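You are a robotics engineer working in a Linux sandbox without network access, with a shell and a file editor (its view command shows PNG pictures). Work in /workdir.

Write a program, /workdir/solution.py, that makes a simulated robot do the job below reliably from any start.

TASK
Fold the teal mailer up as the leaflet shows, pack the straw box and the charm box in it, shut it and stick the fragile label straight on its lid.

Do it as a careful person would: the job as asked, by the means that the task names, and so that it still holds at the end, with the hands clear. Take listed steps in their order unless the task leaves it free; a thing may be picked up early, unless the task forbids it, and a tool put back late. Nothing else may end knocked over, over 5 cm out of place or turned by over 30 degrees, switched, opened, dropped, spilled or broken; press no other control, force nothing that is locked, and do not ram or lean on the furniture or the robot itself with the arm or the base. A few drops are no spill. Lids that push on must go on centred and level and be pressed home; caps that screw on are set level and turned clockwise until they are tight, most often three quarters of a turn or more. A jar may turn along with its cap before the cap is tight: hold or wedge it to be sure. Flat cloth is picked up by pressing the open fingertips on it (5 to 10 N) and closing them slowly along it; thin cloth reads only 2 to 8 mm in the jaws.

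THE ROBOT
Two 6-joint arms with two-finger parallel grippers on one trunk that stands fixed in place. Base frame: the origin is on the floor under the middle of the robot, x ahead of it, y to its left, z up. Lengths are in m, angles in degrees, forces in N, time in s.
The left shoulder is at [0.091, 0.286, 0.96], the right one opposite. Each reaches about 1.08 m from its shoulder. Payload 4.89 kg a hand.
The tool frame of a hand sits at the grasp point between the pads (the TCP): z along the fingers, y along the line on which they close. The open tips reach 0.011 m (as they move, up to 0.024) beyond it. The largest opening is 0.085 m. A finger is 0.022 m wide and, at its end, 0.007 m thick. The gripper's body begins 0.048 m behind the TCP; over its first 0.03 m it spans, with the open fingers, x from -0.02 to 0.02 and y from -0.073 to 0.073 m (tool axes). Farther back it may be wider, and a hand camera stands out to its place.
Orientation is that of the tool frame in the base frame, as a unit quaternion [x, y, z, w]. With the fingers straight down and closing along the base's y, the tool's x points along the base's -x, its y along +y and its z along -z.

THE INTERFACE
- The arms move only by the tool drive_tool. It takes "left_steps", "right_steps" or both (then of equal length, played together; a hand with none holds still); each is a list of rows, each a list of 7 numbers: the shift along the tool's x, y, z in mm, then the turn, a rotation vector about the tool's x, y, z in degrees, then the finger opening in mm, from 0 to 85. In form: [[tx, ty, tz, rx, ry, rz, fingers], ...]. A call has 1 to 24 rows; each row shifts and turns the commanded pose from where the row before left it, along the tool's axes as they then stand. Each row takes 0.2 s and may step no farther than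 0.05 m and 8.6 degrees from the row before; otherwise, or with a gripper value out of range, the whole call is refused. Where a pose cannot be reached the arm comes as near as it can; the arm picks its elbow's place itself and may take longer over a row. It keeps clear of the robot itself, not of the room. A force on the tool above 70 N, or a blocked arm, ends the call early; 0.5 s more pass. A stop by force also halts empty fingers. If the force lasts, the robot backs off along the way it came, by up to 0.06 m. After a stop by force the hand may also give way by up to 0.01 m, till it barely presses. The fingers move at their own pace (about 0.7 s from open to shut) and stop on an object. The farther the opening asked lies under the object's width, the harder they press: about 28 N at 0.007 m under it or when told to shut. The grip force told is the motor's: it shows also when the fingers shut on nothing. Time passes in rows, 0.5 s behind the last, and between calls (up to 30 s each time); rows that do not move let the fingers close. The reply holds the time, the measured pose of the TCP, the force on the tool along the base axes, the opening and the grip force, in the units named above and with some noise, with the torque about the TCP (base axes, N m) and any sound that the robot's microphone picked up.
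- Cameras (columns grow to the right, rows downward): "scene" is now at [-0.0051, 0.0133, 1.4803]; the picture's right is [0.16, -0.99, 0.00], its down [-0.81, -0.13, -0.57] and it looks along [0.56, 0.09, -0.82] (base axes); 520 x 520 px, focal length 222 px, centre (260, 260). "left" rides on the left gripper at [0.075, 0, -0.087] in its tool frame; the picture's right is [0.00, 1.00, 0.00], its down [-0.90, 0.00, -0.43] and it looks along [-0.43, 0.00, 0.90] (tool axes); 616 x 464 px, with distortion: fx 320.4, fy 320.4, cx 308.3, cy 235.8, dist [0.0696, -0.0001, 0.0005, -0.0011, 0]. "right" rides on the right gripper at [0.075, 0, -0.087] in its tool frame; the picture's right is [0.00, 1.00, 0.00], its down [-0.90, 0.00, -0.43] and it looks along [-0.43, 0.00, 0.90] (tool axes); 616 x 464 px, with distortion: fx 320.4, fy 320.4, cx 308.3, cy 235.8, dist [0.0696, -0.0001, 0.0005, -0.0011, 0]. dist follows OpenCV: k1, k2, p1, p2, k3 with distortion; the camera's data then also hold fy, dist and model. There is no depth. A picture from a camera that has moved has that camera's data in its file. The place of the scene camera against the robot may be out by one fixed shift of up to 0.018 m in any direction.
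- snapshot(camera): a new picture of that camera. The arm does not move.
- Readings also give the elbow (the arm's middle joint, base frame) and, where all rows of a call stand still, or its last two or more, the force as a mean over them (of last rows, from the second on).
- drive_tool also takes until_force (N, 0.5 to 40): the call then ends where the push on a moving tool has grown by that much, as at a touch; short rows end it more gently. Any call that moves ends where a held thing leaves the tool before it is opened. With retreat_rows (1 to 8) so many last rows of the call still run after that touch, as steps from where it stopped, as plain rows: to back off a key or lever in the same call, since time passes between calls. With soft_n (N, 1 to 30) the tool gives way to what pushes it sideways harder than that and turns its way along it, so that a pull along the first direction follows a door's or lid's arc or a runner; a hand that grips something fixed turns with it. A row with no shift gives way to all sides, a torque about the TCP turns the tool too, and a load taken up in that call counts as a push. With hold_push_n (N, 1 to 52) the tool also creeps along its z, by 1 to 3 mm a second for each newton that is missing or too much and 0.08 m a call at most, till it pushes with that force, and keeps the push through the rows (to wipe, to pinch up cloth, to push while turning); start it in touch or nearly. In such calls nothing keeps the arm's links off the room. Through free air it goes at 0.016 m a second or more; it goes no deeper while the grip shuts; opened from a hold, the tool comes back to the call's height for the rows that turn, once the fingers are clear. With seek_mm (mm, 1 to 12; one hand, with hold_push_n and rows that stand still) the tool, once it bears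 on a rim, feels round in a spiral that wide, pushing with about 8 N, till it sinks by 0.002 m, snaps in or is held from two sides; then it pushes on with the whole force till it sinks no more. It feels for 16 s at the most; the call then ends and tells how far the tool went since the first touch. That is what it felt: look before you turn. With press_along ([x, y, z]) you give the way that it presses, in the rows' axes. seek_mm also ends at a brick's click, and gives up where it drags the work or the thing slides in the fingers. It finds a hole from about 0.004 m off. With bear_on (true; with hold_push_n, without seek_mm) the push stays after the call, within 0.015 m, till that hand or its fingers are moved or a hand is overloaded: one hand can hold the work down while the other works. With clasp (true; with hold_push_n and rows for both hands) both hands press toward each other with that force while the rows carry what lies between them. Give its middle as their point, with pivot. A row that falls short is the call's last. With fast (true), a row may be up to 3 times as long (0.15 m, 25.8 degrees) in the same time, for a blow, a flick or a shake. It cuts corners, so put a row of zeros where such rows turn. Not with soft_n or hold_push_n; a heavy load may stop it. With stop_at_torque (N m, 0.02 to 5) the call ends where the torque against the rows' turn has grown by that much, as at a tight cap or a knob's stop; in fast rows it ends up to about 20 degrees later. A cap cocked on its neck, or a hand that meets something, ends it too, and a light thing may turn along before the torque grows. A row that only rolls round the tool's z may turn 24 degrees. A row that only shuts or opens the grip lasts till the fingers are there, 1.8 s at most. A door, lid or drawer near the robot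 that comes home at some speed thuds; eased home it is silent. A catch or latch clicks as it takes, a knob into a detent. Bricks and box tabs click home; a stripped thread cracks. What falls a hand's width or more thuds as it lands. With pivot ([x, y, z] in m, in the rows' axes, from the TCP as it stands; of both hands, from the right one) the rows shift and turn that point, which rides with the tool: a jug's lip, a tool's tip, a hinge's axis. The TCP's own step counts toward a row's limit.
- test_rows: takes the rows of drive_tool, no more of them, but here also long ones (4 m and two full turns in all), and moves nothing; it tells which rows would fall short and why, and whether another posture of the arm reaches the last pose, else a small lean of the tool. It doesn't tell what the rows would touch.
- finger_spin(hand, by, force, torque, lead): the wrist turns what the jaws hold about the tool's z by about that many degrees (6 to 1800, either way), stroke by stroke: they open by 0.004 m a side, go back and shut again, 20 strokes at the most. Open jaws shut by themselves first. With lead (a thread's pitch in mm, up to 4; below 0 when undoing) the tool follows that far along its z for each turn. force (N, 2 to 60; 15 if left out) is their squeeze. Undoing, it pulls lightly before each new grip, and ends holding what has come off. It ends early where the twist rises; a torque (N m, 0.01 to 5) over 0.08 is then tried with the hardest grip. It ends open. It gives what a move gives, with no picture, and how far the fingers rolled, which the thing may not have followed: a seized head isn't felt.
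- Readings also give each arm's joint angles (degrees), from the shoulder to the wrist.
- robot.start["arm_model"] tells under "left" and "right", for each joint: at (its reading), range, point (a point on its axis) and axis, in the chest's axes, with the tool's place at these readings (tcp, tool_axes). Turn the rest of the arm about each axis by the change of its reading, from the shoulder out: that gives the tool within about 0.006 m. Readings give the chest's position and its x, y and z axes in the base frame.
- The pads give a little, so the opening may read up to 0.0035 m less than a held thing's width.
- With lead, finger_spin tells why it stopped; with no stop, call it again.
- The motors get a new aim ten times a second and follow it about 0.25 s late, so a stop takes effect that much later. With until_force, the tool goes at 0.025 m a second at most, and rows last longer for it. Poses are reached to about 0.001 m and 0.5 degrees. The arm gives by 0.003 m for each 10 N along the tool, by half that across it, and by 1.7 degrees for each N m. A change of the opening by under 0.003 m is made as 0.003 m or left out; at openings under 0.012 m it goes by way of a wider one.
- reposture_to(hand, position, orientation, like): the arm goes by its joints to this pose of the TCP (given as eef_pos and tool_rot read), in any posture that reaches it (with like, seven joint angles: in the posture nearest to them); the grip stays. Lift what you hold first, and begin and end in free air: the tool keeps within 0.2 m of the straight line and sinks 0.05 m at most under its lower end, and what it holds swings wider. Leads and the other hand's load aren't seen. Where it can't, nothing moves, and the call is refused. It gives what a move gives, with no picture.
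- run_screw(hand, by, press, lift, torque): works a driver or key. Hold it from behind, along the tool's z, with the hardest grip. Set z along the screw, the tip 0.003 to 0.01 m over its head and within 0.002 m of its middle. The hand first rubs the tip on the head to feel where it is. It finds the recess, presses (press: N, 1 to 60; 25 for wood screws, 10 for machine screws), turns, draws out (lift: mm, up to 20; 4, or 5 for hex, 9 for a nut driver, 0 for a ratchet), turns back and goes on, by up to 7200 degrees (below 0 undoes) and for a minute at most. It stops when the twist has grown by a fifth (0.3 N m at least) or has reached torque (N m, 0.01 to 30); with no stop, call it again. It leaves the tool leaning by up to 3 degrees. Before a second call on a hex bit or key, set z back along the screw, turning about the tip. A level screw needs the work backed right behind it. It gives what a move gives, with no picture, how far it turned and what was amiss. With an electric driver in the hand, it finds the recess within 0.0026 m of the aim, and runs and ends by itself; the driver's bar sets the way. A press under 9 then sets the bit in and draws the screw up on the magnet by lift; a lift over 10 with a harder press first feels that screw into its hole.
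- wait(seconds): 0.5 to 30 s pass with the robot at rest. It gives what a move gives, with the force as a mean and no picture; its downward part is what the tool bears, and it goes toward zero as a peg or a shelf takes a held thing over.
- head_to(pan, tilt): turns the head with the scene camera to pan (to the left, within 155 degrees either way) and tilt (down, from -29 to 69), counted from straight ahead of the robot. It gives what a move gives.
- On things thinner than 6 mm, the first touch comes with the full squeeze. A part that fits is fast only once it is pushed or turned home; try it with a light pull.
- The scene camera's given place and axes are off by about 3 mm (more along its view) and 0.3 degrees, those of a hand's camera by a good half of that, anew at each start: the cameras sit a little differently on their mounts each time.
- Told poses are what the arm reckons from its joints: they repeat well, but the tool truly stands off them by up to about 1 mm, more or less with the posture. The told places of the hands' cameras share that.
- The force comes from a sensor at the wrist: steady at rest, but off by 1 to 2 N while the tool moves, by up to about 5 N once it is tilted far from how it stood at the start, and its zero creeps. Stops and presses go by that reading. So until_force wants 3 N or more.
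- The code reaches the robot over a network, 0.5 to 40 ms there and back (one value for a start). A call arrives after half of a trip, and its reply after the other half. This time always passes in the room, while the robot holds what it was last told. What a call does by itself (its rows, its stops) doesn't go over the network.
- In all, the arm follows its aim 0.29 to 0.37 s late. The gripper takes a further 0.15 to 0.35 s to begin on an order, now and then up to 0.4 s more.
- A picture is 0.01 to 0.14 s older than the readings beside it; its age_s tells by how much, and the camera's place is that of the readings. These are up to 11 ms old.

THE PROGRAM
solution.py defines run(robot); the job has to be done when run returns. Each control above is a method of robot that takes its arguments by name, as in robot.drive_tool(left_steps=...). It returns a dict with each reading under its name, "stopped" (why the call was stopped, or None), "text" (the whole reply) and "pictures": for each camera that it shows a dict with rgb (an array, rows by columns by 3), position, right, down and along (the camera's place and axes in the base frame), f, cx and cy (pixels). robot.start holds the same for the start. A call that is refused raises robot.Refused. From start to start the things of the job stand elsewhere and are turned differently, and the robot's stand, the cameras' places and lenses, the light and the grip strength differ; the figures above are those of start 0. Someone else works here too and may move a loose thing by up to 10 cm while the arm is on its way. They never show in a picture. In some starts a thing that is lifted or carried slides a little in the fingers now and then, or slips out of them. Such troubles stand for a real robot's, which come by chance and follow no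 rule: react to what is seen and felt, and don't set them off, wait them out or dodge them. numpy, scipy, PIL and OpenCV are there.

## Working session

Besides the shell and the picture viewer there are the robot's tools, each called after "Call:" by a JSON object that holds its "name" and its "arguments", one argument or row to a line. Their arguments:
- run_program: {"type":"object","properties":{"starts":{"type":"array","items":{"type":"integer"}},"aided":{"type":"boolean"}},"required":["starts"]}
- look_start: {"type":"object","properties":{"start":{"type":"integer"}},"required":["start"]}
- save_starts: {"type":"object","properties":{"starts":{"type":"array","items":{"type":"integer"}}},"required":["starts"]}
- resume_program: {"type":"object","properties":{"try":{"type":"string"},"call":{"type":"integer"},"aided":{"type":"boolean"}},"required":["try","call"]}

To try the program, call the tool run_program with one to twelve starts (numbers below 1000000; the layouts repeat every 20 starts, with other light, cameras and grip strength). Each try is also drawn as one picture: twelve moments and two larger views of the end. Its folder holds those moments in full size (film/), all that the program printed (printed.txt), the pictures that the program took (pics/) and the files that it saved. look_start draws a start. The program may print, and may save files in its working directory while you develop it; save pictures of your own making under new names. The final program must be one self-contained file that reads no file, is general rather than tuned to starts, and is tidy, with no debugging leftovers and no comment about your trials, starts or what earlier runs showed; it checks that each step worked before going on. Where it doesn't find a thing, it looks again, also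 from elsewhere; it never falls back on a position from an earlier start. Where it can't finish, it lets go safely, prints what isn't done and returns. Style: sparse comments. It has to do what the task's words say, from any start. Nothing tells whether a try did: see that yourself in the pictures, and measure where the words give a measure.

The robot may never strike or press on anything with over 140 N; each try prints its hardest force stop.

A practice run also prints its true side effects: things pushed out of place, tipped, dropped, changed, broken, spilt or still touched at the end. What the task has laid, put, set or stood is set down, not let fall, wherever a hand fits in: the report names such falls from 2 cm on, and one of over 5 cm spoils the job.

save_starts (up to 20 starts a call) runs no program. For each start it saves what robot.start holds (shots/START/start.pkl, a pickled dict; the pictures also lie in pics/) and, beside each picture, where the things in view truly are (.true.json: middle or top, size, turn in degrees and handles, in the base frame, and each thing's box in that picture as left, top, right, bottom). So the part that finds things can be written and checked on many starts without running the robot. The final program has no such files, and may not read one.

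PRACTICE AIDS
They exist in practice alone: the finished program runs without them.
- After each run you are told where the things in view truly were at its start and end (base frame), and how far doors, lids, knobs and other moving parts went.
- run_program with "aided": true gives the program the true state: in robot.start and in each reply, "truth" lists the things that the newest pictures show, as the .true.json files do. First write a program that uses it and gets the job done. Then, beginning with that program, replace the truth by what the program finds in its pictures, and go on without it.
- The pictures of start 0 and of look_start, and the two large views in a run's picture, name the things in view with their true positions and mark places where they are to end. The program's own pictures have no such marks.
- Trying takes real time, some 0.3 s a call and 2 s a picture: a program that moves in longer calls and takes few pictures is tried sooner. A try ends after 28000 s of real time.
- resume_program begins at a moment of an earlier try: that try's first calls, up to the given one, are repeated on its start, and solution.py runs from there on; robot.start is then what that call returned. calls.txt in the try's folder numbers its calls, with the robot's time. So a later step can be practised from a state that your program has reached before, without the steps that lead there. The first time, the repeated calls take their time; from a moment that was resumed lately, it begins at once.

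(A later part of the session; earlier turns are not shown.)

```bash
cd /workdir; cat src/f_fold.py
```

```text
LID_TOP = 66


def wedge(crease, angles, offsets, depths, leans):
    """Waypoints by fold angle for a finger that leans to the front and has its face on the panel's free edge."""
    def at(angle, gap=0):
        offset, depth, lean = (np.interp(angle, angles, values) for values in (offsets, depths, leans))
        axes = leaning(lean, 0)
        radius = crease.reach - depth * sin(min(angle + lean, 90)) + 11 * cos(angle + lean)
        return crease.behind(angle, radius, offset, axes) + crease.axes(angle)[0] * (gap - 1.5 * (angle < 40)), axes, 0
    return at


def break_back(job):
    """Holds the back wall down and lifts the floor by the overhanging front, so that the lid stands up a little."""
    at = wedge(Crease((0, 66.5, 1.5), -Y, 198, 104), angles=(0, 60), offsets=(30, 30), depths=(15, 15), leans=(30, 15))
    axes = leaning(30, -90)
    job.go({"left": ((-25, 98, 120), axes, 35), "right": moved(at(0, 15), 120 * Z)})
    job.hold("left", (25, 98), axes, 35, 25, lean=-4 * Y)
    job.go({"right": moved(at(0, 15), 30 * Z)})
    job.go({"right": at(0, 15)}, until_force=10)
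    job.go({"right": [at(0, 5), at(0), *arc(at, 0, 20, 3), *arc(at, 20, 62, 7)]})
    job.rig.wait(4)
    job.go({"right": [*arc(at, 62, 22), at(18, 25), ((70, -150, 150), UPRIGHT, 0), perch("right")]})
    job.let_go("left")
    job.park()
    hold_floor(job)


def hold_floor(job):
    if "right" not in job.ways_out:
        axes = leaning(44, 25)
        job.go({"right": ((75, -46, 160), axes, 20)})
        job.hold("right", (75, -46), axes, 20, 20, above=70)


def raise_back(job):
    """Gets a finger under the tuck flap from the side and swings the lid over."""
    crease, start = Crease((0, 66.5, 1.5), Y, 253, 93), job.angle("back") - 8

    def at(angle, gap=0):
        radius, azimuth, offset = (np.interp(angle, (17, 50, 100), values)
                                   for values in ((226, 220, 212), (62, 90, 90), (82, 78, 75)))
        axes = leaning(45, -azimuth)
        return crease.behind(angle, radius, -offset, axes, gap), axes, 0

    hold_floor(job)
    job.go({"left": ((-220, 170, 200), leaning(30, -70), 0)})
    job.go({"left": [moved(at(start, 3), vec(-90, 0, 70)), moved(at(start, 3), -45 * X), at(start, 3)]}, step=25)
    job.go({"left": arc(at, start, 132, 7)})
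    job.rig.wait(5)
    job.go({"left": [*arc(at, 132, 66), moved(at(62), -160 * X), perch("left")]})
    job.let_go("right")
    job.park()


def fold_front(job):
    """Folds the front wall till its ears meet the side walls, as card springs back by nearly half."""
    at = wedge(Crease((0, -66.5, 1.5), -Y, 65.5, 104), angles=(0, 60, 80, 115), offsets=(28, 28, 40, 62),
               depths=(15, 15, 16, 18), leans=(28, 20, 20, 25))
    axes = leaning(30, -90)
    job.go({"left": ((-20, 0, 140), axes, 0), "right": moved(at(0, 15), 140 * Z)})
    job.hold("left", (10, 28), axes, 0, 28, lean=-5 * Y)
    job.go({"right": moved(at(0, 15), 30 * Z)})
    job.go({"right": at(0, 15)}, until_force=10)
    job.go({"right": [at(0, 5), at(0), *arc(at, 0, 30, 5), *arc(at, 30, 130)]})
    job.go({"right": arc(at, 130, 145, 3)})
    job.rig.wait(6)
    job.go({"right": [*arc(at, 145, 70, 19), moved(at(68), -15 * Y), moved(at(68), vec(0, -15, 100)), perch("right")]})
    job.let_go("left")
    job.park()


def fold_back(job):
    """Tips the lid forward from behind, slides down to the back wall and folds that far past upright."""
    crease, start = Crease((0, 66.5, 1.5), Y, 253, 93), job.angle("back") - 8
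    holder = leaning(6, 90)

    def at(angle, radius, lean=0, gap=0):
        axes = leaning(lean, -90, 2 * lean - 90)
        return crease.behind(angle, radius, -1.7 * lean, axes, gap), axes, 0

    behind, clear = at(start, 222, 45, 3), at(80, 222, 45, 3)
    job.go({"right": ((222, -10, 150), holder, 70), "left": ((-240, behind[0][1], 230), behind[1], 0)})
    job.hold("right", (220, 0), holder, 70, 28)
    job.go({"left": [moved(behind, -45 * X), behind]}, step=25)
    keys = [(start, 222, 45), (100, 222, 45), (130, 230, 0), (130, 52, 0)]
    job.go({"left": [at(*key) for key in ramp(keys, (7, 17, 4))]})
    job.go({"left": [at(angle, 52) for angle in ramp([130, 163], 4.2)]})
    job.rig.wait(6)
    keys = [(163, 52, 0), (130, 52, 0), (125, 230, 0), (100, 222, 45), (80, 222, 45)]
    job.go({"left": [*(at(*key) for key in ramp(keys, (10, 90, 4))), clear, moved(clear, -150 * X), perch("left")]})
    job.let_go("right")
    job.park()


def hold_front(job, hand):
    if hand in job.ways_out:
        return
    if job.ways_out:
        job.let_go(OTHER[hand])
        job.park()
        job.look({"front": (83, 70, 95)})

    def at(tilt, height, opening):
        rot = turn(X, tilt)
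        return vec(SIGN[hand] * 45, -66.5, 1.5) + rot @ (height * Z), rot @ leaning(25, SIGN[hand] * 90), opening

    job.pinch(hand, [at(np.clip(90 - job.angle("front"), 0, 14), height, 44) for height in (150, 80, 46, 36)], CARD)
    job.go({hand: at(-1, 32, 0)}, twist=4)
    job.ways_out[hand] = [job.frame.pose(*at(0, *key)) for key in ((36, 0), (36, 36), (46, 36), (80, 36), (150, 36))]


def fold_ear(job, hand, wall):
    """Sweeps an ear in with a fingertip while the other hand holds the front wall."""
    g, end = SIGN[hand], -1 if wall == "front" else 1
    crease = Crease((g * 104.8, end * 66.5, 1.5), g * X, 63, 70, -end * Y)
    hold_front(job, OTHER[hand])

    def at(angle, radius, height, right, front, gap=0):
        axes = tool(g * right, front)
        return crease.behind(angle, radius, height, axes, gap), axes, 0

    if wall == "front":
        keys = [(-15, 46, 30, 0, 10), (0, 46, 30, 0, 10), (90, 46, 32, 0, 0), (163, 50, 30, 0, 0)]
        first = at(*keys[0], gap=6)
        job.go({hand: [moved(first, 120 * Z), moved(first, 15 * Z), first]})
    else:
        keys = [(-42, 52, 16, 35, 0), (0, 54, 15, 35, 5), (30, 54, 16, 32, 15), (90, 50, 24, 18, 22),
                (125, 50, 22, 6, 24), (168, 52, 14, 0, 24)]
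        first = at(*keys[0], gap=6)
        way_in = [moved(first, vec(g * out, 0, up)) for out, up in ((70, 85), (12, 15), (0, 0))]
        job.go({hand: [((g * 235, 20, 150), first[1], 0), *way_in]})
    path = [at(*key) for key in ramp(keys, (10, 9, 9, 7, 7))]
    job.go({hand: path})
    job.rig.wait(5)
    between_ears = vec(g * 205, 0, 200), leaning(20, g * 90), 0
    job.go({hand: [*path[-2:-7:-2], moved(path[-6], 50 * Z), moved(path[-6], vec(0, -end * 20, 110)), between_ears]})


def tuck_point(job, x, depth):
    """The point of the standing tuck flap that lies so far under its top edge, and the flap's tilt."""
    index = NAMES.index("tuck")
    point = job.frame.local(job.card.rots[index] @ vec(x, 320 - depth, 0) + job.card.shifts[index])
    return point, turn(X, job.angle("back", "lid", "tuck") - 90)


def hold_tuck(job, hand):
    g = SIGN[hand]
    point, tilt = tuck_point(job, g * 40, 33)
    axes = tilt @ leaning(25, g * 90)
    job.pinch(hand, [(vec(g * 200, 0, 290), axes, 45), (point - 90 * axes[:, 2] + 10 * Z, axes, 45),
                     (point - 45 * axes[:, 2], axes, 45), (point, axes, 45)], CARD)


def set_back(job, hand, angle):
    """Takes the lid by its top and leans the back wall to that angle."""
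    hold_tuck(job, hand)
    hinge, swing = job.frame.world((0, 66.5, 1.5)), angle - job.angle("back")

    def swung(pose, part=1):
        rot = turn(job.frame.axes[:, 0], swing * part)
        return hinge + rot @ (pose[0] - hinge), rot @ pose[1], pose[2]

    way_out = job.ways_out[hand]
    job.drive({hand: [swung(way_out[0], part) for part in np.linspace(0, 1, 5)]})
    job.rig.wait(2)
    job.ways_out[hand] = [swung(pose) for pose in way_out[:-1]] + way_out[-1:]
    job.let_go(hand)
    job.park()


def hold_side(job, hand):
    if hand in job.ways_out:
        return
    if job.ways_out:
        job.let_go(OTHER[hand])
        job.park()
        job.look()
    job.pinch(hand, [(vec(SIGN[hand] * 105, 0, up), UPRIGHT, 26) for up in (150, 80, 38)], 9.7)


def pry(job, hand, y):
    """Lifts the flat inner wall by pushing on its cut edge and swinging that up."""
    g = SIGN[hand]
    axes, crease = leaning(0, g * 90), Crease((g * 177, y, 0), g * X, 66.5, 61)
    level = 0

    def at(angle, bite):
        return crease.base + (crease.reach - bite) * crease.axes(angle)[0] + 11 * crease.out + level * Z, axes, 0

    beside = at(0, -7)
    job.go({hand: [moved(beside, up * Z) for up in (100, 20, 4)]})
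    zero = job.force(hand)
    job.go({hand: [moved(beside, up * Z) for up in (1, -1)]})
    level = np.clip(((job.force(hand) - zero)[2] - 2) / 2.5 - 1, -2.5, 2)
    bite = 6
    job.go({hand: [at(0, b) for b in (-3, 0, 3, bite)]})
    for _ in range(4):
        push = (job.force(hand) - zero) @ crease.out
        if push > 14:
            break
        bite += min(4, (15 - push) / 1.8)
        job.go({hand: at(0, bite)})
    biting = partial(at, bite=bite)
    job.go({hand: [*arc(biting, 0, 16, 2.7), *arc(biting, 16, 55, 5.6)]})
    job.rig.wait(3)
    job.go({hand: [*arc(biting, 55, 30, 9), at(30, -4), at(27, -14), moved(at(30, -14), 70 * Z), perch(hand)]})


def side(hand):
    return [f"{hand} {part}" for part in ("outer", "top", "inner")]


def lies_flat(job, hand):
    return job.angle(f"{hand} outer") < 25


def roll_side(job, hand):
    """Stands the outer wall up, then rolls the inner wall over the ears between the open jaws and squeezes."""
    g, y = SIGN[hand], -5

    def under(outer, inner, radius, gap=0):
        lean, swing, offset = (np.interp(outer, (10, 50), values) for values in ((40, 45), (15, 0), (-42, y)))
        axes, mirror = turn(Z, -g * swing) @ tool(g * lean), vec(g, 1, 1)
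        rot, shift = spread({"right outer": outer, "right top": inner / 4})["right top"]
        crease = Crease(mirror * (rot @ vec(180, 0, 0) + shift), mirror * rot[:, 0], 63.5, 61, mirror * rot[:, 2])
        return crease.behind(inner * 3 / 4, radius, offset, axes, gap), axes, 0

    def astride(top, inner, radius, opening=None):
        total = top + inner
        lean = min(45, (180 - total) / 2)
        normal, across, back = vec(cos(total), sin(total)), vec(cos(lean), -sin(lean)), vec(sin(lean), cos(lean))
        touch = vec(108.3, 66.5) + 6.7 * vec(-sin(top), cos(top)) + radius * vec(-sin(total), cos(total)) + 1.5 * normal
        if opening is None:
            opening = max(9.7, (109.8 - touch[0]) / cos(lean)) if total >= 90 else 31
        touch -= min(0, -3.8 * across @ normal, (2 * back - 7.5 * across) @ normal) * normal
        x, z = touch + opening / 2 * across
        return vec(g * x, y, z), tool(g * lean), opening

    def jaws(opening, z, lean=0, wall=109.8):
        return vec(g * (wall - opening / 2), y, z), tool(g * lean), opening

    def propping(outer, opening, lean):
        x, z = vec(109.8, 1.5) + 46 * vec(cos(outer), sin(outer)) - opening / 2 * vec(cos(lean), -sin(lean))
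        return vec(g * x, y, z), tool(g * lean), opening

    keys = [(8, 35, 14), (50, 40, 14), (96, 40, 14), (72, 48, 30), (72, 50, 46), (72, 86, 46)]
    if lies_flat(job, hand):
        start = min(24, job.angle(*side(hand)) + 1)
        first = under(0, start, 52, 2)
        job.go({hand: [moved(first, vec(g * 14, 0, up)) for up in (90, 30)]})
        job.go({hand: [moved(first, vec(g * 14, 0, 2)), first]}, step=15)
        # sliding toward the crease under load would fold the inner wall instead, so the finger steps back to go deeper
        for leg in ([(0, start, 52), (4, 42, 45), (88, 45, 45)],
                    [(88, 45, 45), (38, 30, 45), (38, 30, 13), (90, 32, 13)]):
            job.go({hand: [under(*key) for key in ramp(leg, (7, 6, 16))]})
        job.go({hand: [astride(8, 30, 13, opening) for opening in (10, 20, 31)]})
    else:
        start, keys = (job.angle(f"{hand} outer") - 8, 85, 45), keys[2:]
        job.go({hand: [moved(propping(*start), vec(g * out, 0, out)) for out in (70, 70, 30, 0)]})
        job.go({hand: [propping(*key) for key in ramp([start, (89, 85, 45), (90, 21, 22)], (6, 4, 4))]})
    for leg in zip(keys, keys[1:]):
        job.go({hand: [astride(*key) for key in ramp(leg, (6, 6, 4))[1:]]})
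    job.go({hand: [jaws(27, 24, 3), jaws(28.5, 24, -4, 112.4)]})
    job.go({hand: [jaws(opening, 26.8 - opening / 10, -4, 112.4) for opening in (25, 22, 19, 16, 13)]})
    job.go({hand: [(*jaws(9.7, 25)[:2], 0)] * 6})
    if job.rig.opening(hand) > 11.5:
        # a weak grip needs the longer lever to drag the tabs over the floor
        job.go({hand: [(*jaws(9.7, z)[:2], opening) for z, opening in [(25, 18)] * 3 + [(14, 18)] + [(14, 0)] * 7]})
    if not 7 < job.rig.opening(hand) < 14:
        raise Failed("the wall is not in the jaws")
    job.rig.grip(hand, 13)


def seat_side(job, hand, clicks):
    """Presses the wall's top down with the palm till both tabs click; the jaws grip lightly, so that they slide."""
    rig, axes, x, opening = job.rig, tool(front=33), SIGN[hand] * 105.3, 8.8
    for depth in (-6, -8, -8, -11, -11, -11):
        for _ in range(3):
            job.go({hand: ((x, 30, 21), axes, 14)})
            rig.grip(hand, opening)
            if rig.squeeze(hand) > 20:
                opening += 0.3
            elif rig.squeeze(hand) < 8 and rig.opening(hand) > 10.1:
                opening -= 0.4
            else:
                break
        heights = *np.linspace(17, depth, 8), depth, depth, 4, 11
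        job.go({hand: [((x, 30, z), axes, rig.aim[hand][2]) for z in heights]})
        if rig.clicks >= clicks:
            break
    way_out = [((x, y, z), axes, wide) for y, z, wide in ((30, 14, 16), (30, 22, 26), (0, 75, 26), (-30, 130, 26))]
    job.go({hand: [*way_out, perch(hand)]})


def fold_wing(job, hand):
    """Sweeps a lid wing in with a fingertip while the other hand holds the lid's top."""
    g = SIGN[hand]
    hold_tuck(job, OTHER[hand])
    lid = job.frame.local(job.card.outlines()[NAMES.index("lid")].mean(0))
    crease = Crease((g * 97.3, lid[1], 140), g * X, 56.7, 50, -Y)

    def at(angle, radius, front, gap=0):
        axes = tool(g * 35, front)
        return crease.behind(angle, radius, 0, axes, gap), axes, 0

    path = [at(*key) for key in ramp([(-10, 44, 0), (90, 44, 0), (130, 46, 5), (168, 48, 10)], (10, 9, 7))]
    first = at(-10, 44, 0, 6)
    way_in = [moved(first, vec(g * out, 0, up)) for out, up in ((80, 40), (30, 10), (0, 0))]
    job.go({hand: [((g * 250, 30, 190), first[1], 0), *way_in]})
    job.go({hand: path})
    job.rig.wait(6)
    job.go({hand: [*path[-2:-10:-2], moved(path[-10], vec(g * 30, 0, 10)), perch(hand, 260)]})
    job.let_go(OTHER[hand])
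    job.park(260)


def nearer_hand(job):
    return "left" if job.frame.origin[1] > 0 else "right"


def fold_tuck(job):
    """Presses on the tuck flap's top edge with a flat fingertip until it buckles forward, and folds it down."""
    hand = nearer_hand(job)
    hinge, start = tuck_point(job, 0, 58.8)[0], job.angle("back", "lid", "tuck") - 90

    def at(angle, gap=0, lid=0):
        if angle < 90:
            reach = vec(0, -58.8 * sin(angle), 58.8 * cos(angle) + 1.5 * sin(angle))
        else:
            reach = vec(0, -11 - 47 * sin(angle), 47 * cos(angle) + 1.5)
        return hinge + reach + vec(0, -129.7 * sin(lid), 129.7 * (cos(lid) - 1) + gap), UPRIGHT, 0

    job.go({hand: [((SIGN[hand] * 150, 10, 290), UPRIGHT, 0), at(start, 25), at(start, 3)]})
    buckle = [(0, 0, 0), (0, -3, 0), (3, -3, 2), (6, -3, 4), (10, -3, 5), (16, -2, 4), (21, -2, 3), (26, -2, 2),
              (31, -2, 1)]
    job.go({hand: [at(max(angle, start), gap, lid) for angle, gap, lid in buckle]})
    job.go({hand: arc(at, max(start, 30), 118, 7.5)})
    job.rig.wait(5)
    job.go({hand: [*arc(at, 118, 60, 20), at(60, 30), perch(hand, 330)]})
    job.park(330)


def shut(job):
    """Steers the tuck flap inside the front wall between the open jaws, with a fingertip behind the box as a stop."""
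    hand = nearer_hand(job)
    g, opening = SIGN[hand], 50
    way_in = [(vec(-g * x, y, z), tool(-g * 45), 0)
              for x, y, z in ((200, 70, 150), (138, 92, 52), (88, 92, 22), (88, 80, 22))]
    job.go({OTHER[hand]: way_in})
    job.ways_out[OTHER[hand]] = [job.frame.pose(*w) for w in way_in[::-1]]
    hinge = vec(-g * 70, 66.5, 66.5)

    def die(lid, tuck, lean):
        along, across = vec(0, sin(lean), -cos(lean)), vec(0, cos(lean), sin(lean))
        knee = hinge + 129.7 * vec(0, -sin(lid), cos(lid))
        knee += 1.5 / cos(tuck / 2) * vec(0, cos(lid + tuck / 2), sin(lid + tuck / 2))
        rear, front = np.tan(np.radians([lid - lean, 180 - lid - tuck + lean]))
        depth = opening / (rear + front)
        return knee + depth * along + (depth * rear - opening / 2) * across, turn(X, lean) @ leaning(0, g * 90), opening

    def press(lid, lean=0):
        touch = hinge + 84.7 * vec(0, -sin(lid), cos(lid)) + 1.5 * vec(0, cos(lid), sin(lid))
        return touch - opening / 2 * vec(0, cos(lean), sin(lean)), turn(X, lean) @ leaning(0, g * 90), opening

    keys = ramp([(0, 102, 0), (30, 100, 0), (55, 112, 20), (62, 115, 25), (69, 114, 25)], 4)
    keys = [key for key in keys if key[0] > job.angle("lid") - 6]
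    if keys:
        lid, tuck, lean = keys[0]
        first = die(lid, 91, lean)
        way_in = [(first[0] + 2 * Y - up * first[1][:, 2], *first[1:]) for up in (65, 35, 15, 0)]
        job.go({hand: [((g * 100, 20, 280), first[1], opening), *way_in[:2]]})
        job.go({hand: [*way_in[2:], moved(die(lid, tuck, lean), Y)]})
        job.go({hand: [*(die(*key) for key in keys[1:]), *(press(*key) for key in ((69, 20), (70, 12), (72, 5)))]})
    else:
        job.go({hand: [moved(press(70), vec(g * 150, 0, 80)), moved(press(70), 40 * Z)]})
    job.go({hand: [press(lid) for lid in (76, 80, 84, 88, 90, 92, 94)]})
    job.rig.wait(8)
    if job.frame.local(job.rig.tip(hand))[2] > LID_TOP + 3.5:
        raise Failed("the lid does not go down")
    job.go({hand: [press(lid) for lid in (90, 85, 80, 70, 55)]})
    job.let_go(OTHER[hand])
    job.park()
```

```bash
cd /workdir; cat src/g_pack.py src/h_main.py; cat dev/trace.py; cat b.sh build.sh
```

```text
# the side the camera is on, the width in the jaws, and y on the mailer's floor
GRASPS = {"straw box": (-90, 45, -6), "charm box": (0, 70, -17)}
BESIDE = vec(-215, -25, 0)


def hover(job, hand, name, waypoints, via=()):
    """Goes over the thing and looks at it from there, till it is found where it was thought to be."""
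    for _ in range(4):
        before = job.things[name]
        job.drive({hand: [*via, *(before.pose(*w) for w in waypoints)]})
        frame = before if before.tilt.any() else spot(job, name, [job.view(hand)])
        if frame and np.linalg.norm(frame.origin - before.origin) < 15 and abs(wrap(frame.yaw - before.yaw, 180)) < 12:
            return frame
        job.drive({hand: before.pose(*waypoints[0])})
        search(job, hand, name)
    raise Failed(f"the {name} does not lie still")


def search(job, hand, name):
    """Finds a thing from high above its last place or around it, and fixes its pose from two sides."""
    rig, level = job.rig, foot(job, name) + 15 * (name != "label")

    def view_from(place, x, y):
        rig.move({hand: Frame((*place[:2], job.frame.origin[2]), -90).pose((x, y, 290), UPRIGHT)})
        return job.view(hand)

    job.drive({hand: rig.shifted(hand, (job.frame.origin[2] + 290 - rig.tip(hand)[2]) * Z)})
    last, found = job.things[name].origin, None
    for inward, y in ((0, 20), (110, -70), (-100, 130), (230, 20), (-110, -70)):
        views = view_from(last, -SIGN[hand] * inward, y), job.view("scene")
        roughs = [rough.origin for view in views for _, rough in candidates(view, name, level)
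                  if np.linalg.norm(rough.origin - last) < 300]
        if roughs:
            near = min(roughs, key=lambda origin: np.linalg.norm(origin - last))
            for reach in (80, 45):
                found = found or triangulate([view_from(near, x, 30) for x in (-reach, reach)], name, near)
        if found:
            break
    job.go({hand: [perch(hand, 290), perch(hand)]})
    if not found:
        raise Failed(f"the {name} was not found")
    flat = name == "label" or found.origin[2] < foot(job, name) + 8
    job.things[name] = Frame((*found.origin[:2], foot(job, name)), found.yaw) if flat else found


def extent(job, name):
    """Least and greatest x and y of a thing, in the mailer's frame."""
    points = job.frame.local(job.things[name].world(block(name)))
    return points.min(0)[:2], points.max(0)[:2]


def in_mailer(job, name):
    return (np.abs(job.frame.local(job.things[name].origin)[:2]) < (100, 65)).all()


def move_box(job, name):
    """Takes a box by two sides and sets it down on the mailer's floor, or back where it was if that way is blocked."""
    hand, rig = "left", job.rig
    azimuth, width, y = GRASPS[name]
    axes = leaning(0, azimuth)
    frame = hover(job, hand, name, [((0, 0, up), axes, min(85, width + 28)) for up in (150, 80)],
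                  [job.frame.pose(BESIDE + 150 * Z, axes, width)])
    inside = in_mailer(job, name)
    wide = min(85, width + (9 if inside else 28))

    def held(where, *point):
        return *where.pose(point, axes, width)[:2], width - 8

    def carry(poses, **options):
        arrived = rig.move({hand: poses}, carrying=True, **options)
        if abs(rig.opening(hand) - width) > 5:
            job.things[name] = Frame((*rig.tip(hand)[:2], foot(job, name)), job.frame.yaw)
            raise Failed(f"the {name} is not in the jaws")
        return arrived

    def lower(where, x, y, z):
        """Lowers the box till it stands, and lets go only if that is about at the foreseen height."""
        carry([held(where, x, y, z - 1)], until_force=4)
        if where.local(rig.tip(hand))[2] > z + 12:
            return False
        rig.grip(hand, width + 8)
        job.go({hand: [((x, y - 2, 35), axes, width + 8), ((x, y - 5, 110), axes, width + 8)]}, where)
        return True

    job.go({hand: [((0, 0, up), axes, wide) for up in ((80, 80) if inside else (55, 30))]}, frame)
    job.go({hand: ((0, 0, 8), axes, wide)}, frame, until_force=10)
    carry([held(frame, 0, 0, 8)] * 2)
    lift = 92 if inside or frame.tilt.any() else 45
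    way = [held(Frame((*frame.origin[:2], job.frame.origin[2]), frame.yaw), 0, 0, lift)]
    if not inside:
        way += [held(job.frame, *BESIDE[:2], up) for up in (lift, 88)]
    if carry([*way, held(job.frame, -60, y - 12, 88), held(job.frame, 0, y - 3, 85)]) and lower(job.frame, 0, y, 11):
        return
    carry([held(job.frame, 0, y - 5, 95), *way[::-1]])
    lower(frame, 0, 0, 8)
    raise Failed(f"the {name} does not go in")


def nudge(job):
    """Pushes the straw box toward the back wall to make room in front of it."""
    y, axes = max(-51, extent(job, "straw box")[0][1] - 16), tool(front=-6)
    job.go({"left": [((0, y + up / 10, 11 + up), axes, 45) for up in (140, 100, 70)]})
    job.go({"left": ((0, y, 11), axes, 45)}, until_force=9)
    job.go({"left": ((0, 3, 11), tool(front=6), 45)}, step=8)
    job.go({"left": [((0, -8, 11), UPRIGHT, 45), ((0, -20, 130), UPRIGHT, 45)]})


def peek(job, name):
    """Looks for a box in the mailer; tells whether it lies clear of where the lid's flaps will come down."""
    job.go({"left": ((20, -25, 190), leaning(0, -90), 0)})
    if not spot(job, name, job.look()[1:]):
        return False
    low, high = extent(job, name)
    return (low > (-86, -49)).all() and (high < (86, 68)).all()


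def pack(job, name):
    for _ in range(4):
        trouble = job.attempt(move_box, name)
        if not trouble and peek(job, name):
            return
        job.look()
        search(job, "left", name)
    if job.things[name].tilt.any() or not peek(job, name):
        raise Failed(f"the {name} is not packed ({trouble or 'it is not seen in its place'})")


def make_room(job):
    for _ in range(3):
        job.attempt(nudge)
        if peek(job, "straw box") and extent(job, "straw box")[0][1] > 7:
            return
    raise Failed("the straw box is not at the back")


PEELER = leaning(60, 90, -90)
LABEL_AT = 20
# outline of the label as it droops from a pinched corner
HANGING = np.array([(36, 41, -5), (25, -22, 13), (10, -46, 1), (-54, -45, -30), (-38, 40, -51)])


def holds_label(job):
    return 0.15 < job.rig.opening("right") < 2


def peel(job):
    """Pinches the label's overhanging corner and lifts it off the feeder."""
    hand = "right"
    frame = hover(job, hand, "label", [((0, 20, up), UPRIGHT, 0) for up in (170, 130)])

    def at(opening=0, out=0, shift=(0, 0, 0)):
        return vec(15, -36, 0.5) + shift - (14 + out) * PEELER[:, 2], PEELER, opening

    job.go({hand: [((80, -60, 125), leaning(20, 90, -90), 42), at(46, 70, (0, -15, 45))]}, frame)
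    job.go({hand: [at(46, 55, (0, -5, 10)), at(46, 35), at(46)]}, frame, until_force=9)
    job.go({hand: [at(opening) for opening in (25, 12, 0, 0)]}, frame)
    if job.rig.opening(hand) > 2:
        raise Failed("the jaws hold more than the label")
    job.go({hand: [at(0, -0.5), at(shift=3 * Z), at(shift=25 * Z)]}, frame, step=4, carrying=True, until_force=8)
    job.go({hand: [at(shift=70 * Z), at(shift=(0, -10, 80))]}, frame, step=10, carrying=True)


def over_lid(angle, opening=0, out=0, up=0):
    """Where the jaws hold the label when its far edge is on the lid and the rest rises at that angle."""
    point = vec(LABEL_AT - 45 + 60 * cos(angle), -36, LID_TOP + 1 + 60 * sin(angle) + up)
    return point - (14 + out) * PEELER[:, 2], PEELER, opening


def line_up(job):
    """Holds the label over the lid and shifts it till it is seen to hang square; gives the frame to lay it in."""
    frame = job.frame
    wanted = Frame(frame.world(over_lid(40, out=-14, up=30)[0] * (1, 0, 1)), frame.yaw)
    for _ in range(4):
        job.go({"left": ((-70, 10, 200), leaning(20, -90, 160), 0)}, carrying=True)
        job.go({"right": over_lid(40, up=30)}, frame, carrying=True)
        view = job.view("left")
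        seen = best_match(matched([(view, pixels)], HANGING, wanted)
                          for pixels in patches(oranges(view)) if len(pixels) > 3000)
        if not seen:
            if not holds_label(job):
                raise Failed("the label is not in the jaws")
            break
        swing = wanted.yaw - seen.yaw
        frame = Frame(wanted.origin + turn(Z, swing) @ (frame.origin - seen.origin), frame.yaw + swing)
        if abs(swing) < 3 and np.linalg.norm(seen.origin - wanted.origin) < 5:
            break
    return frame


def lay(job, frame):
    """Sets the label's drooping far edge on the lid, lays the rest down, and pins it while the jaws draw out."""
    presser = leaning(25, -90)

    def pin(up):
        return (LABEL_AT - 12, 0, LID_TOP + up), presser, 0

    job.go({"right": [over_lid(40, up=10), *arc(over_lid, 40, 0, 5)]}, frame, step=6)
    job.go({"left": [((-70, 0, 190), presser, 0), *map(pin, (42, 12, 5, 0))]})
    job.go({"right": [over_lid(0, 9, out, 3) for out in (0, 0, 10, 25, 50)]}, frame)
    job.go({"left": pin(30), "right": perch("right")})


def stick_label(job):
    if not holds_label(job):
        peel(job)
    lay(job, line_up(job))


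def rub_down(job):
    """Presses the label on, dab by dab, as wiping would drag the box along."""
    axes = leaning(0, -90)

    def dab(x, y, depth):
        return [((LABEL_AT + x, y, LID_TOP + up), axes, 0) for up in (14, 3, -depth / 2, -depth, -depth, -depth, 3, 14)]

    job.go({"left": dab(0, 0, 4)[:2]})
    zero = job.force("left")
    job.go({"left": dab(0, 0, 4)[2:4]})
    depth = 4 + np.clip((10 - (job.force("left") - zero)[2]) / 2.2, -4, 4)
    places = (0, 0), (-30, 0), (-30, 30), (0, 30), (30, 30), (30, 0), (30, -30), (0, -30), (-30, -30)
    dabs = [waypoint for place in places for waypoint in dab(*place, depth)]
    job.go({"left": [*dabs, ((LABEL_AT, 0, 150), axes, 0)]})


def label_on_lid(job):
    job.go({"left": ((LABEL_AT + 30, 0, 190), leaning(0, -90), 0)})
    above = job.view("left")
    job.park()
    for view in (above, *job.look()[::-1]):
        label = locate(view, "label", job.frame.origin[2] + LID_TOP)
        if label and (np.abs(job.frame.local(label.origin)[:2]) < (60, 28)).all():
            return label
    return None


def fold_to(job, joint, step, likely, least, scan, **others):
    guess = {joint: (likely, *scan), **others}
    job.ensure(f"the {joint} is not folded", step, lambda: job.angle(joint) >= least, guess)


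def bring_to_edge(job):
    for _ in range(3):
        job.ensure("the mailer is not at the table's edge", [slide], lambda: in_place(job))
        if calibrate(job):
            return
    raise Failed("the cameras do not agree")


def stand_walls(job):
    def ears(wall, likely):
        return {f"{hand} {wall} ear": (likely, -50, 10) for hand in HANDS}

    fold_to(job, "back", [break_back], 25, 15, (0, 40))
    fold_to(job, "back", [raise_back], 67, 55, (0, 80))
    fold_to(job, "front", [fold_front], 80, 73, (0, 105), **ears("front", -3))
    fold_to(job, "back", [fold_back], 91, 80, (55, 105), **ears("back", -28))


def fold_ears(job):
    for hand in ("right", "left"):
        for wall in ("front", "back"):
            fold_to(job, f"{hand} {wall} ear", [fold_ear, hand, wall], 94, 84, (-45, 120))


def lift_side(job, hand):
    (hold_front if hand == "left" else hold_side)(job, OTHER[hand])
    pry(job, hand, -56 if hand == "left" else 0)


def square_back(job):
    """Sets the back wall upright: leaning, it puts its ears or the lid's wings in the side wall's way."""
    aim = 89
    for _ in range(3):
        if "back" not in job.locked and not 87.5 < job.angle("back") < 90.5:
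            job.attempt(set_back, "left", aim)
            job.look({"back": (89, 75, 98)})
            aim = np.clip(aim + 89 - job.angle("back"), 87, 91)


def lock_side(job, hand, clicks):
    (hold_front if hand == "left" else hold_side)(job, OTHER[hand])
    roll_side(job, hand)
    seat_side(job, hand, clicks)


def fold_side(job, hand):
    clicks = job.rig.clicks + 2
    for _ in range(3):
        if lies_flat(job, hand):
            fold_to(job, f"{hand} inner", [lift_side, hand], 25, 18, (0, 50))
        square_back(job)
        trouble = job.attempt(lock_side, hand, clicks)
        if job.rig.clicks >= clicks:
            return
        job.look(*({"back": (89, 75, 98), **{joint: (angle, 0, 95) for joint, angle in zip(side(hand), shape)}}
                   for shape in ((0, 0, 20), (50, 45, 55), (90, 90, 90))))
    raise Failed(f"the {hand} side is not locked ({trouble or 'its tabs did not click'})")


def fold_sides(job):
    for hand in HANDS:
        fold_side(job, hand)
        job.locked.update(zip(side(hand), (89.6, 91, 88.5)), front=90, back=89.5)
        job.locked.update({f"{hand} {wall} ear": 89.6 for wall in ("front", "back")})
        job.let_go(OTHER[hand])
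        job.park()
        job.look()


def pack_boxes(job):
    pack(job, "straw box")
    make_room(job)
    pack(job, "charm box")
    job.park(230)
    job.look()


def fold_lid_flaps(job):
    for hand in ("right", "left"):
        fold_to(job, f"{hand} wing", [fold_wing, hand], 98, 82, (0, 120))
    fold_to(job, "tuck", [fold_tuck], 67, 48, (0, 90))


def lid_stands_open(job):
    """Whether each hand sees teal, not the table, just above the far end of where the shut lid would be."""
    job.go({hand: [(*perch(hand)[:2], 85)] * 5 for hand in HANDS})
    teal = []
    for hand in HANDS:
        view = job.view(hand)
        pixels = view.project(job.frame.world(corners([-SIGN[hand] * 90], range(-30, 15, 5), [LID_TOP + 28])))[None]
        teal.append(view.sample(view.teal, pixels)[view.sample(view.clear, pixels) > 0.99])
    return min((seen.mean() for seen in teal if len(seen)), default=0) > 0.4


def shut_lid(job):
    for _ in range(3):
        trouble = job.attempt(shut)
        if not lid_stands_open(job) and not trouble:
            job.locked.update(lid=90.5, tuck=89)
            job.look()
            return
        job.look({"lid": (45, 0, 80), "tuck": (75, 45, 110)})
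    raise Failed(f"the lid is not shut ({trouble or 'it springs open'})")


def label_lid(job):
    for _ in range(4):
        trouble = job.attempt(stick_label)
        if not trouble or label_on_lid(job):
            break
    else:
        raise Failed(f"the label is not on the lid ({trouble})")
    rub_down(job)
    label = label_on_lid(job)
    if not label or abs(wrap(label.yaw - job.frame.yaw, 90)) > 5:
        raise Failed("the label is not seen straight on the lid")


STAGES = [
    ("finding the things", survey),
    ("squaring the mailer up", bring_to_edge),
    ("folding the front and back wall", stand_walls),
    ("folding the ears", fold_ears),
    ("locking the side walls", fold_sides),
    ("packing the boxes", pack_boxes),
    ("turning the lid's flaps in", fold_lid_flaps),
    ("shutting the lid", shut_lid),
    ("sticking the label on", label_lid),
]


def run(robot):
    job = Job(robot)
    for index, (_, stage) in enumerate(STAGES):
        trouble = job.attempt(stage)
        if trouble:
            print(f"Stopped: {trouble}. Not done: {', '.join(name for name, _ in STAGES[index:])}.")
            return


# ---- development tracing ----
import json, pickle, sys, time, traceback
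np.set_printoptions(suppress=True, linewidth=220, precision=1)
_TN = {'front wall': 'front', 'back wall': 'back', 'lid': 'lid', 'tuck flap': 'tuck'}
for _s in HANDS:
    _TN.update({_s + ' outer wall': _s + ' outer', _s + ' wall top': _s + ' top', _s + ' inner wall': _s + ' inner', _s + ' lid wing': _s + ' wing', _s + ' front ear': _s + ' front ear', _s + ' back ear': _s + ' back ear'})
_log = open('log.txt', 'w')
def _say(*a): print(*a, file=_log, flush=True)
def _short(n): return ''.join(w[0] for w in n.split()) if ' ' in n else n[0].upper()
class Dbg:
    def __init__(s, robot):
        s.r = robot; s.start = robot.start; s.truth = {}; s.seen = []; s.n = 0; s.Refused = robot.Refused; s.clock = 0; s.fresh = {}; s.note(robot.start)
    def note(s, rep):
        tr = rep.get('truth'); s.clock = rep.get('clock', s.clock)
        if tr:
            s.seen = tr
            for t in tr: s.truth[t['name']] = t; s.fresh[t['name']] = s.n
        for l in rep.get('text', '').split('\n'):
            if l and not l.startswith(('taken', 'clock', 'left_', 'right_', 'chest', 'head', 'left joints', 'right joints', 'stops so far', 'hardest press')) and 'changed by as much' not in l: _say('   >>', s.n, l[:160])
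        return rep
    def __getattr__(s, k):
        f = getattr(s.r, k)
        def g(**kw):
            s.n += 1; rep = f(**kw)
            return s.note(rep) if k != 'test_rows' else rep
        return g
    def angles(s, age=0): return {v: s.truth['teal mailer ' + k]['now'] for k, v in _TN.items() if s.fresh.get('teal mailer ' + k, -99) >= s.n - age}
    def pose(s, f, age=0):
        if s.fresh.get('teal mailer', -99) < s.n - age: return ''
        m = s.truth['teal mailer']; return '%s %.0f t%g' % (np.round(f.local(1000 * vec(*m['centre']))).astype(int), wrap(m['yaw'] - f.yaw), m['tilt'])
_J = []
def _where():
    fs = [f for f in traceback.extract_stack()[:-2] if f.name not in ('go', 'drive', 'move', 'grip', 'ensure', 'step', '<lambda>', '_move', '_look')]
    return '%s:%d' % (fs[-1].name, fs[-1].lineno)
def _state(tag):
    j = _J[0]; r = j.rig.robot
    _say('#%d %s |' % (r.n, tag), ' '.join('%s%s%s w%.1f/%.0f' % (h[0], np.round(j.frame.local(j.rig.tip(h))).astype(int), np.round(j.force(h)).astype(int), j.rig.opening(h), j.rig.squeeze(h)) for h in HANDS), '|', r.pose(j.frame), ' '.join('%s=%.0f' % (_short(k), v) for k, v in sorted(r.angles().items()) if abs(v) > 1.5))
_m0, _w0, _l0, _i0, _v0 = Rig.move, Rig.wait, Job.look, Job.__init__, Job.view
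def _move(s, *a, **k):
    ok = _m0(s, *a, **k); _state(_where() + ('' if ok else ' STOPPED')); return ok
def _wait(s, *a, **k): _w0(s, *a, **k); _state('wait')
def _init(s, robot): _i0(s, robot); _J[:] = [s]; s.shots = []
def _view(s, camera, picture=None):
    picture = picture or s.rig.picture(camera)
    hands = [(s.rig.tip(h), s.rig.pose(h)[1], s.rig.opening(h)) for h in HANDS]
    s.shots.append(dict(n=s.rig.robot.n, camera=camera, picture={**picture, 'rgb': cv2.imencode('.png', picture['rgb'])[1]}, hands=hands, mount=s.cameras[camera].mount.copy(), cast=(s.cameras[camera].cast, s.cameras[camera].greys), truth=dict(s.rig.robot.truth), frame=(s.frame.origin, s.frame.yaw), angles=dict(s.card.angles), locked=dict(s.locked)))
    return _v0(s, camera, picture)
def _look(s, *a):
    expected = a[0] if a else None
    r = s.rig.robot; n = len(s.shots); t = time.process_time(); before = s.frame
    try: out = _l0(s, *a)
    finally:
        for x in s.shots[n:]: x['expected'] = expected; x['look'] = n
    T = r.angles(4); sup = [s.card.support([v]) for v in out]
    _say('#%d LOOK %s moved %s %.1f err %s sup %s %.1fs |' % (r.n, _where(), before.local(s.frame.origin)[:2], s.frame.yaw - before.yaw, r.pose(s.frame, 4), ['%d/%d' % (x.sum(), len(x)) for x in sup], time.process_time() - t),
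         ' '.join('%s=%.0f%s' % (_short(k), v, '(%.0f)' % T[k] if k in T and abs(T[k] - v) > 1.5 else '') for k, v in sorted(s.card.angles.items()) if abs(v) > 1.5 or abs(T.get(k, 0)) > 1.5))
    s.saves[r.n] = dict(frame=(list(s.frame.origin), s.frame.yaw), angles={k: float(v) for k, v in s.card.angles.items()}, locked=dict(s.locked), edge=s.edge and float(s.edge), mounts={k: list(v.mount) for k, v in s.cameras.items()}, casts={k: (v.cast.tolist(), v.greys) for k, v in s.cameras.items()}, things={k: (list(v.origin), v.yaw) for k, v in s.things.items()}, aim={h: [np.asarray(x).tolist() for x in a] for h, a in s.rig.aim.items()}, ways={h: [[np.asarray(x).tolist() for x in p] for p in w] for h, w in s.ways_out.items()})
    return out
_s0 = spot
def spot(job, name, views):
    f = _s0(job, name, views); r = job.rig.robot; k = name if name != 'label' else 'fragile label'; t = r.truth.get(k)
    if len(views) <= 2: _say('#%d SPOT %s' % (r.n, name), f and (job.frame.local(f.origin), round(f.yaw - job.frame.yaw, 1)), 'true', t and r.fresh[k] >= r.n - 1 and (job.frame.local(1000 * vec(*t['centre'])), round(t['yaw'] - job.frame.yaw, 1), t.get('tilt')))
    return f
_q0 = search
def search(job, hand, name):
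    _q0(job, hand, name); f = job.things[name]; t = job.rig.robot.truth.get(name if name != 'label' else 'fragile label')
    _say('#%d SEARCH %s' % (job.rig.robot.n, name), job.frame.local(f.world((0, 0, THINGS[name][1][2] / 2))), round(f.yaw - job.frame.yaw, 1), f.tilt, 'true', t and (job.frame.local(1000 * vec(*t['centre'])), round(t['yaw'] - job.frame.yaw, 1), t.get('tilt')))
_r0 = Rig.resync
def _resync(s, hands):
    b = dict(s.aim); _r0(s, hands)
    for h in hands:
        if s.aim[h] is not b[h]: _say('#%d RESYNC' % s.robot.n, h, s.aim[h][0] - b[h][0], '%.1f' % np.degrees(Rotation.from_matrix(s.aim[h][1].T @ b[h][1]).magnitude()))
Rig.resync = _resync
Rig.move, Rig.wait, Job.look, Job.__init__, Job.view, Job.saves = _move, _wait, _look, _init, _view, {}
def restore(robot, d):
    j = Job(robot); j.card = Card(Frame(*d['frame']), d['angles']); j.edge = d['edge']; j.locked = d.get('locked', {})
    for k, v in d['mounts'].items(): j.cameras[k].mount[:] = v
    for k, v in d.get('casts', {}).items(): j.cameras[k].cast, j.cameras[k].greys = np.float32(v[0]), v[1]
    j.things = {k: Frame(*v) for k, v in d['things'].items()}
    j.ways_out = {h: [(np.array(p[0]), np.array(p[1]), p[2]) for p in w] for h, w in d['ways'].items()}
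    j.rig.aim = {h: (np.array(p[0]), np.array(p[1]), p[2]) for h, p in d['aim'].items()}
    return j
_a0 = Job.withdraw
def _withdraw(s):
    _say('#%d TROUBLE' % s.rig.robot.n, repr(sys.exc_info()[1]), [f.name for f in traceback.extract_tb(sys.exc_info()[2])][1:]); _a0(s)
Job.withdraw = _withdraw
_run0 = run
def run(robot):
    robot = Dbg(robot)
    try: (globals().get('resumed') or _run0)(robot)
    except Failed as e: print('FAILED', e, 'at call', robot.n); _say(traceback.format_exc())
    finally:
        if _J:
            j = _J[0]; pickle.dump(j.shots, open('shots.pkl', 'wb')); json.dump(j.saves, open('saves.json', 'w')); _say('mounts', [c.mount for c in j.cameras.values()])
#!/bin/bash
cd /workdir; ./build.sh src/[a-h]_*.py dev/trace.py "$@"
#!/bin/bash
cd /workdir; cat "$@" > solution.py; mkdir -p /tmp/imp; cd /tmp/imp; python3 -c "
import runpy,dis,builtins,types
g=runpy.run_path('/workdir/solution.py')
def walk(c):
    for i in dis.get_instructions(c):
        if i.opname=='LOAD_GLOBAL' and i.argval not in g and not hasattr(builtins,i.argval): print('UNDEFINED',i.argval,'in',c.co_name)
    for k in c.co_consts:
        if isinstance(k,types.CodeType): walk(k)
walk(compile(open('/workdir/solution.py').read(),'s','exec'))"
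```

```bash
cd /workdir; ./b.sh; cat sm.sh lg.sh rs.sh
```

```text
#!/bin/bash
# sm.sh RUN : one summary per start of a run
cd /workdir; for d in $(ls -d runs/${1}_* | sort -V); do echo "== $d $(cat $d/printed.txt | head -3)"; ./lg.sh ${d#runs/} | grep -E "TROUBLE|>>|STOPPED|RESYNC" | grep -vE "carry.*STOPPED|click, click|changed by|held thing left" | cut -c1-170; python3 - $d <<'Q'
import sys,re,collections
L=open(sys.argv[1]+'/log.txt').read().split('\n')
looks=[l for l in L if ' LOOK ' in l]
f=0
for l in L:
    for m in re.finditer(r'\]\[ *(-?\d+) +(-?\d+) +(-?\d+)\]',l):
        v=sum(int(x)**2 for x in m.groups())**.5
        if v>f: f,w=v,l.split()[1]
print('   looks',len(looks),'seats',sum('seat_side' in l for l in L),'max force %.0f'%f,w,'last',L[-3][:40] if len(L)>3 else '')
Q
done
#!/bin/bash
# lg.sh [run-prefix] : log of a run, finished folds left out
cd /workdir; d=$(ls -d runs/${1}* | sort -V | tail -1)
sed -E 's/array//g; s/np.float64//g; s/\[ */[/g; s/  */ /g; s/ (lbe|lfe|rbe|rfe)=(89|9[0-9]|-2[5-8])(\([0-9]+\))?//g; s/ (lo|ro|li|lt|ri|rt)=(8[6-9]|9[0-5])(\((8[6-9]|9[0-5])\))?\b\)?//g; s/ (B|F)=(89|90|91) / /g; s/ (B|F)=(89|90|91)( |$)/\3/g; s/ -?0 t0//' $d/log.txt | cut -c1-220
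#!/bin/bash
# rs.sh RUN CALL 'python body using job' : builds a resume program from the look that ended at that call (numbers as in log.txt)
cd /workdir; python3 - "$@" <<'P'
import sys,glob,json
d=sorted(glob.glob('runs/%s*'%sys.argv[1]))[-1]; S=json.load(open(d+'/saves.json'))[sys.argv[2]]
body='\n'.join('    '+l for l in sys.argv[3].split('\n'))
open('dev/resume.py','w').write('\n\ndef resumed(robot):\n    robot.n = %s\n    job = restore(robot, %r)\n%s\n'%(sys.argv[2],S,body))
print(d)
P
./b.sh dev/resume.py
```

Call:
{"name": "run_program", "arguments": {
  "starts": [95],
  "aided": true
}}

```text
start 95: the program ran to its end; ended at 695 s after 350 calls; force stops 0; side effects: none; picture: runs/092_start95/film.png
truly, at the start (base frame, m): teal mailer middle [0.664, -0.01, 0.741], turned -97.0 degrees; straw box middle [0.663, 0.371, 0.749], turned -106.0 degrees; teal mailer inside top [0.668, -0.01, 0.743], turned -97.0 degrees; charm box middle [0.761, 0.339, 0.75], turned -115.0 degrees; fragile label middle [0.707, -0.349, 0.815], turned -88.0 degrees; teal mailer right front ear middle [0.551, -0.132, 0.741], turned to -0.0 degrees (shut 90.0, open 0.0); teal mailer right wall top middle [0.643, -0.185, 0.741], turned to 0.0 degrees (shut 90.0, open 0.0); teal mailer right outer wall middle [0.647, -0.15, 0.741], turned to 0.0 degrees (shut 90.0, open 0.0); teal mailer right inner wall middle [0.639, -0.22, 0.741], turned to 0.0 degrees (shut 90.0, open 0.0); teal mailer left inner wall middle [0.69, 0.201, 0.741], turned to 0.0 degrees (shut 90.0, open 0.0); teal mailer front wall middle [0.566, 0.002, 0.741], turned to 0.0 degrees (shut 90.0, open 0.0); teal mailer left front ear middle [0.583, 0.136, 0.741], turned to -0.0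 degrees (shut 90.0, open 0.0); teal mailer left wall top middle [0.685, 0.166, 0.741], turned to 0.0 degrees (shut 90.0, open 0.0); teal mailer left outer wall middle [0.681, 0.13, 0.741], turned to 0.0 degrees (shut 90.0, open 0.0); teal mailer right back ear middle [0.745, -0.155, 0.741], turned to 0.0 degrees (shut 90.0, open 0.0); label feeder middle [0.745, -0.348, 0.777], turned -88.0 degrees
truly, at the end (base frame, m): fragile label middle [0.615, -0.009, 0.806], turned -98.0 degrees; teal mailer right wall top middle [0.604, -0.097, 0.806], turned to 92.1 degrees (shut 90.0, open 0.0); teal mailer left wall top middle [0.632, 0.112, 0.806], turned to 92.0 degrees (shut 90.0, open 0.0); teal mailer right outer wall middle [0.603, -0.1, 0.774], turned to 89.6 degrees (shut 90.0, open 0.0); teal mailer left outer wall middle [0.632, 0.115, 0.774], turned to 89.6 degrees (shut 90.0, open 0.0); teal mailer right lid wing middle [0.606, -0.085, 0.78], turned to 99.8 degrees (shut 90.0, open 0.0); teal mailer right inner wall middle [0.604, -0.093, 0.774], turned to 87.3 degrees (shut 90.0, open 0.0); teal mailer left lid wing middle [0.631, 0.1, 0.78], turned to 98.6 degrees (shut 90.0, open 0.0); teal mailer left inner wall middle [0.631, 0.108, 0.774], turned to 87.3 degrees (shut 90.0, open 0.0); teal mailer lid middle [0.619, 0.007, 0.804], turned to 91.5 degrees (shut 90.0, open 0.0); teal mailer front wall middle [0.552, 0.016, 0.774], turned to 89.7 degrees (shut 90.0, open 0.0); teal mailer tuck flap middle [0.555, 0.016, 0.773], turned to 88.1 degrees (shut 90.0, open 0.0); teal mailer back wall middle [0.683, -0.002, 0.774], turned to 90.6 degrees (shut 90.0, open 0.0); label feeder middle [0.745, -0.347, 0.777], turned -88.0 degrees
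truly, parts that move: teal mailer right front ear turns from 90 (shut) to 0 (open) degrees: -0 at the start, -8.3 to 164.1 on the way, 89.6 at the end; teal mailer right wall top turns from 90 (shut) to 0 (open) degrees: 0 at the start, -0.3 to 98.1 on the way, 92.1 at the end; teal mailer right outer wall turns from 90 (shut) to 0 (open) degrees: 0 at the start, -0.1 to 90.5 on the way, 89.6 at the end; teal mailer right inner wall turns from 90 (shut) to 0 (open) degrees: 0 at the start, 0 to 111.1 on the way, 87.3 at the end; teal mailer left inner wall turns from 90 (shut) to 0 (open) degrees: 0 at the start, -0.1 to 110.7 on the way, 87.3 at the end; teal mailer front wall turns from 90 (shut) to 0 (open) degrees: 0 at the start, 0 to 138.9 on the way, 89.7 at the end; teal mailer left front ear turns from 90 (shut) to 0 (open) degrees: -0 at the start, -8.3 to 163.1 on the way, 89.6 at the end; teal mailer left wall top turns from 90 (shut) to 0 (open) degrees: 0 at the start, -0.1 to 97.7 on the way, 92 at the end
```

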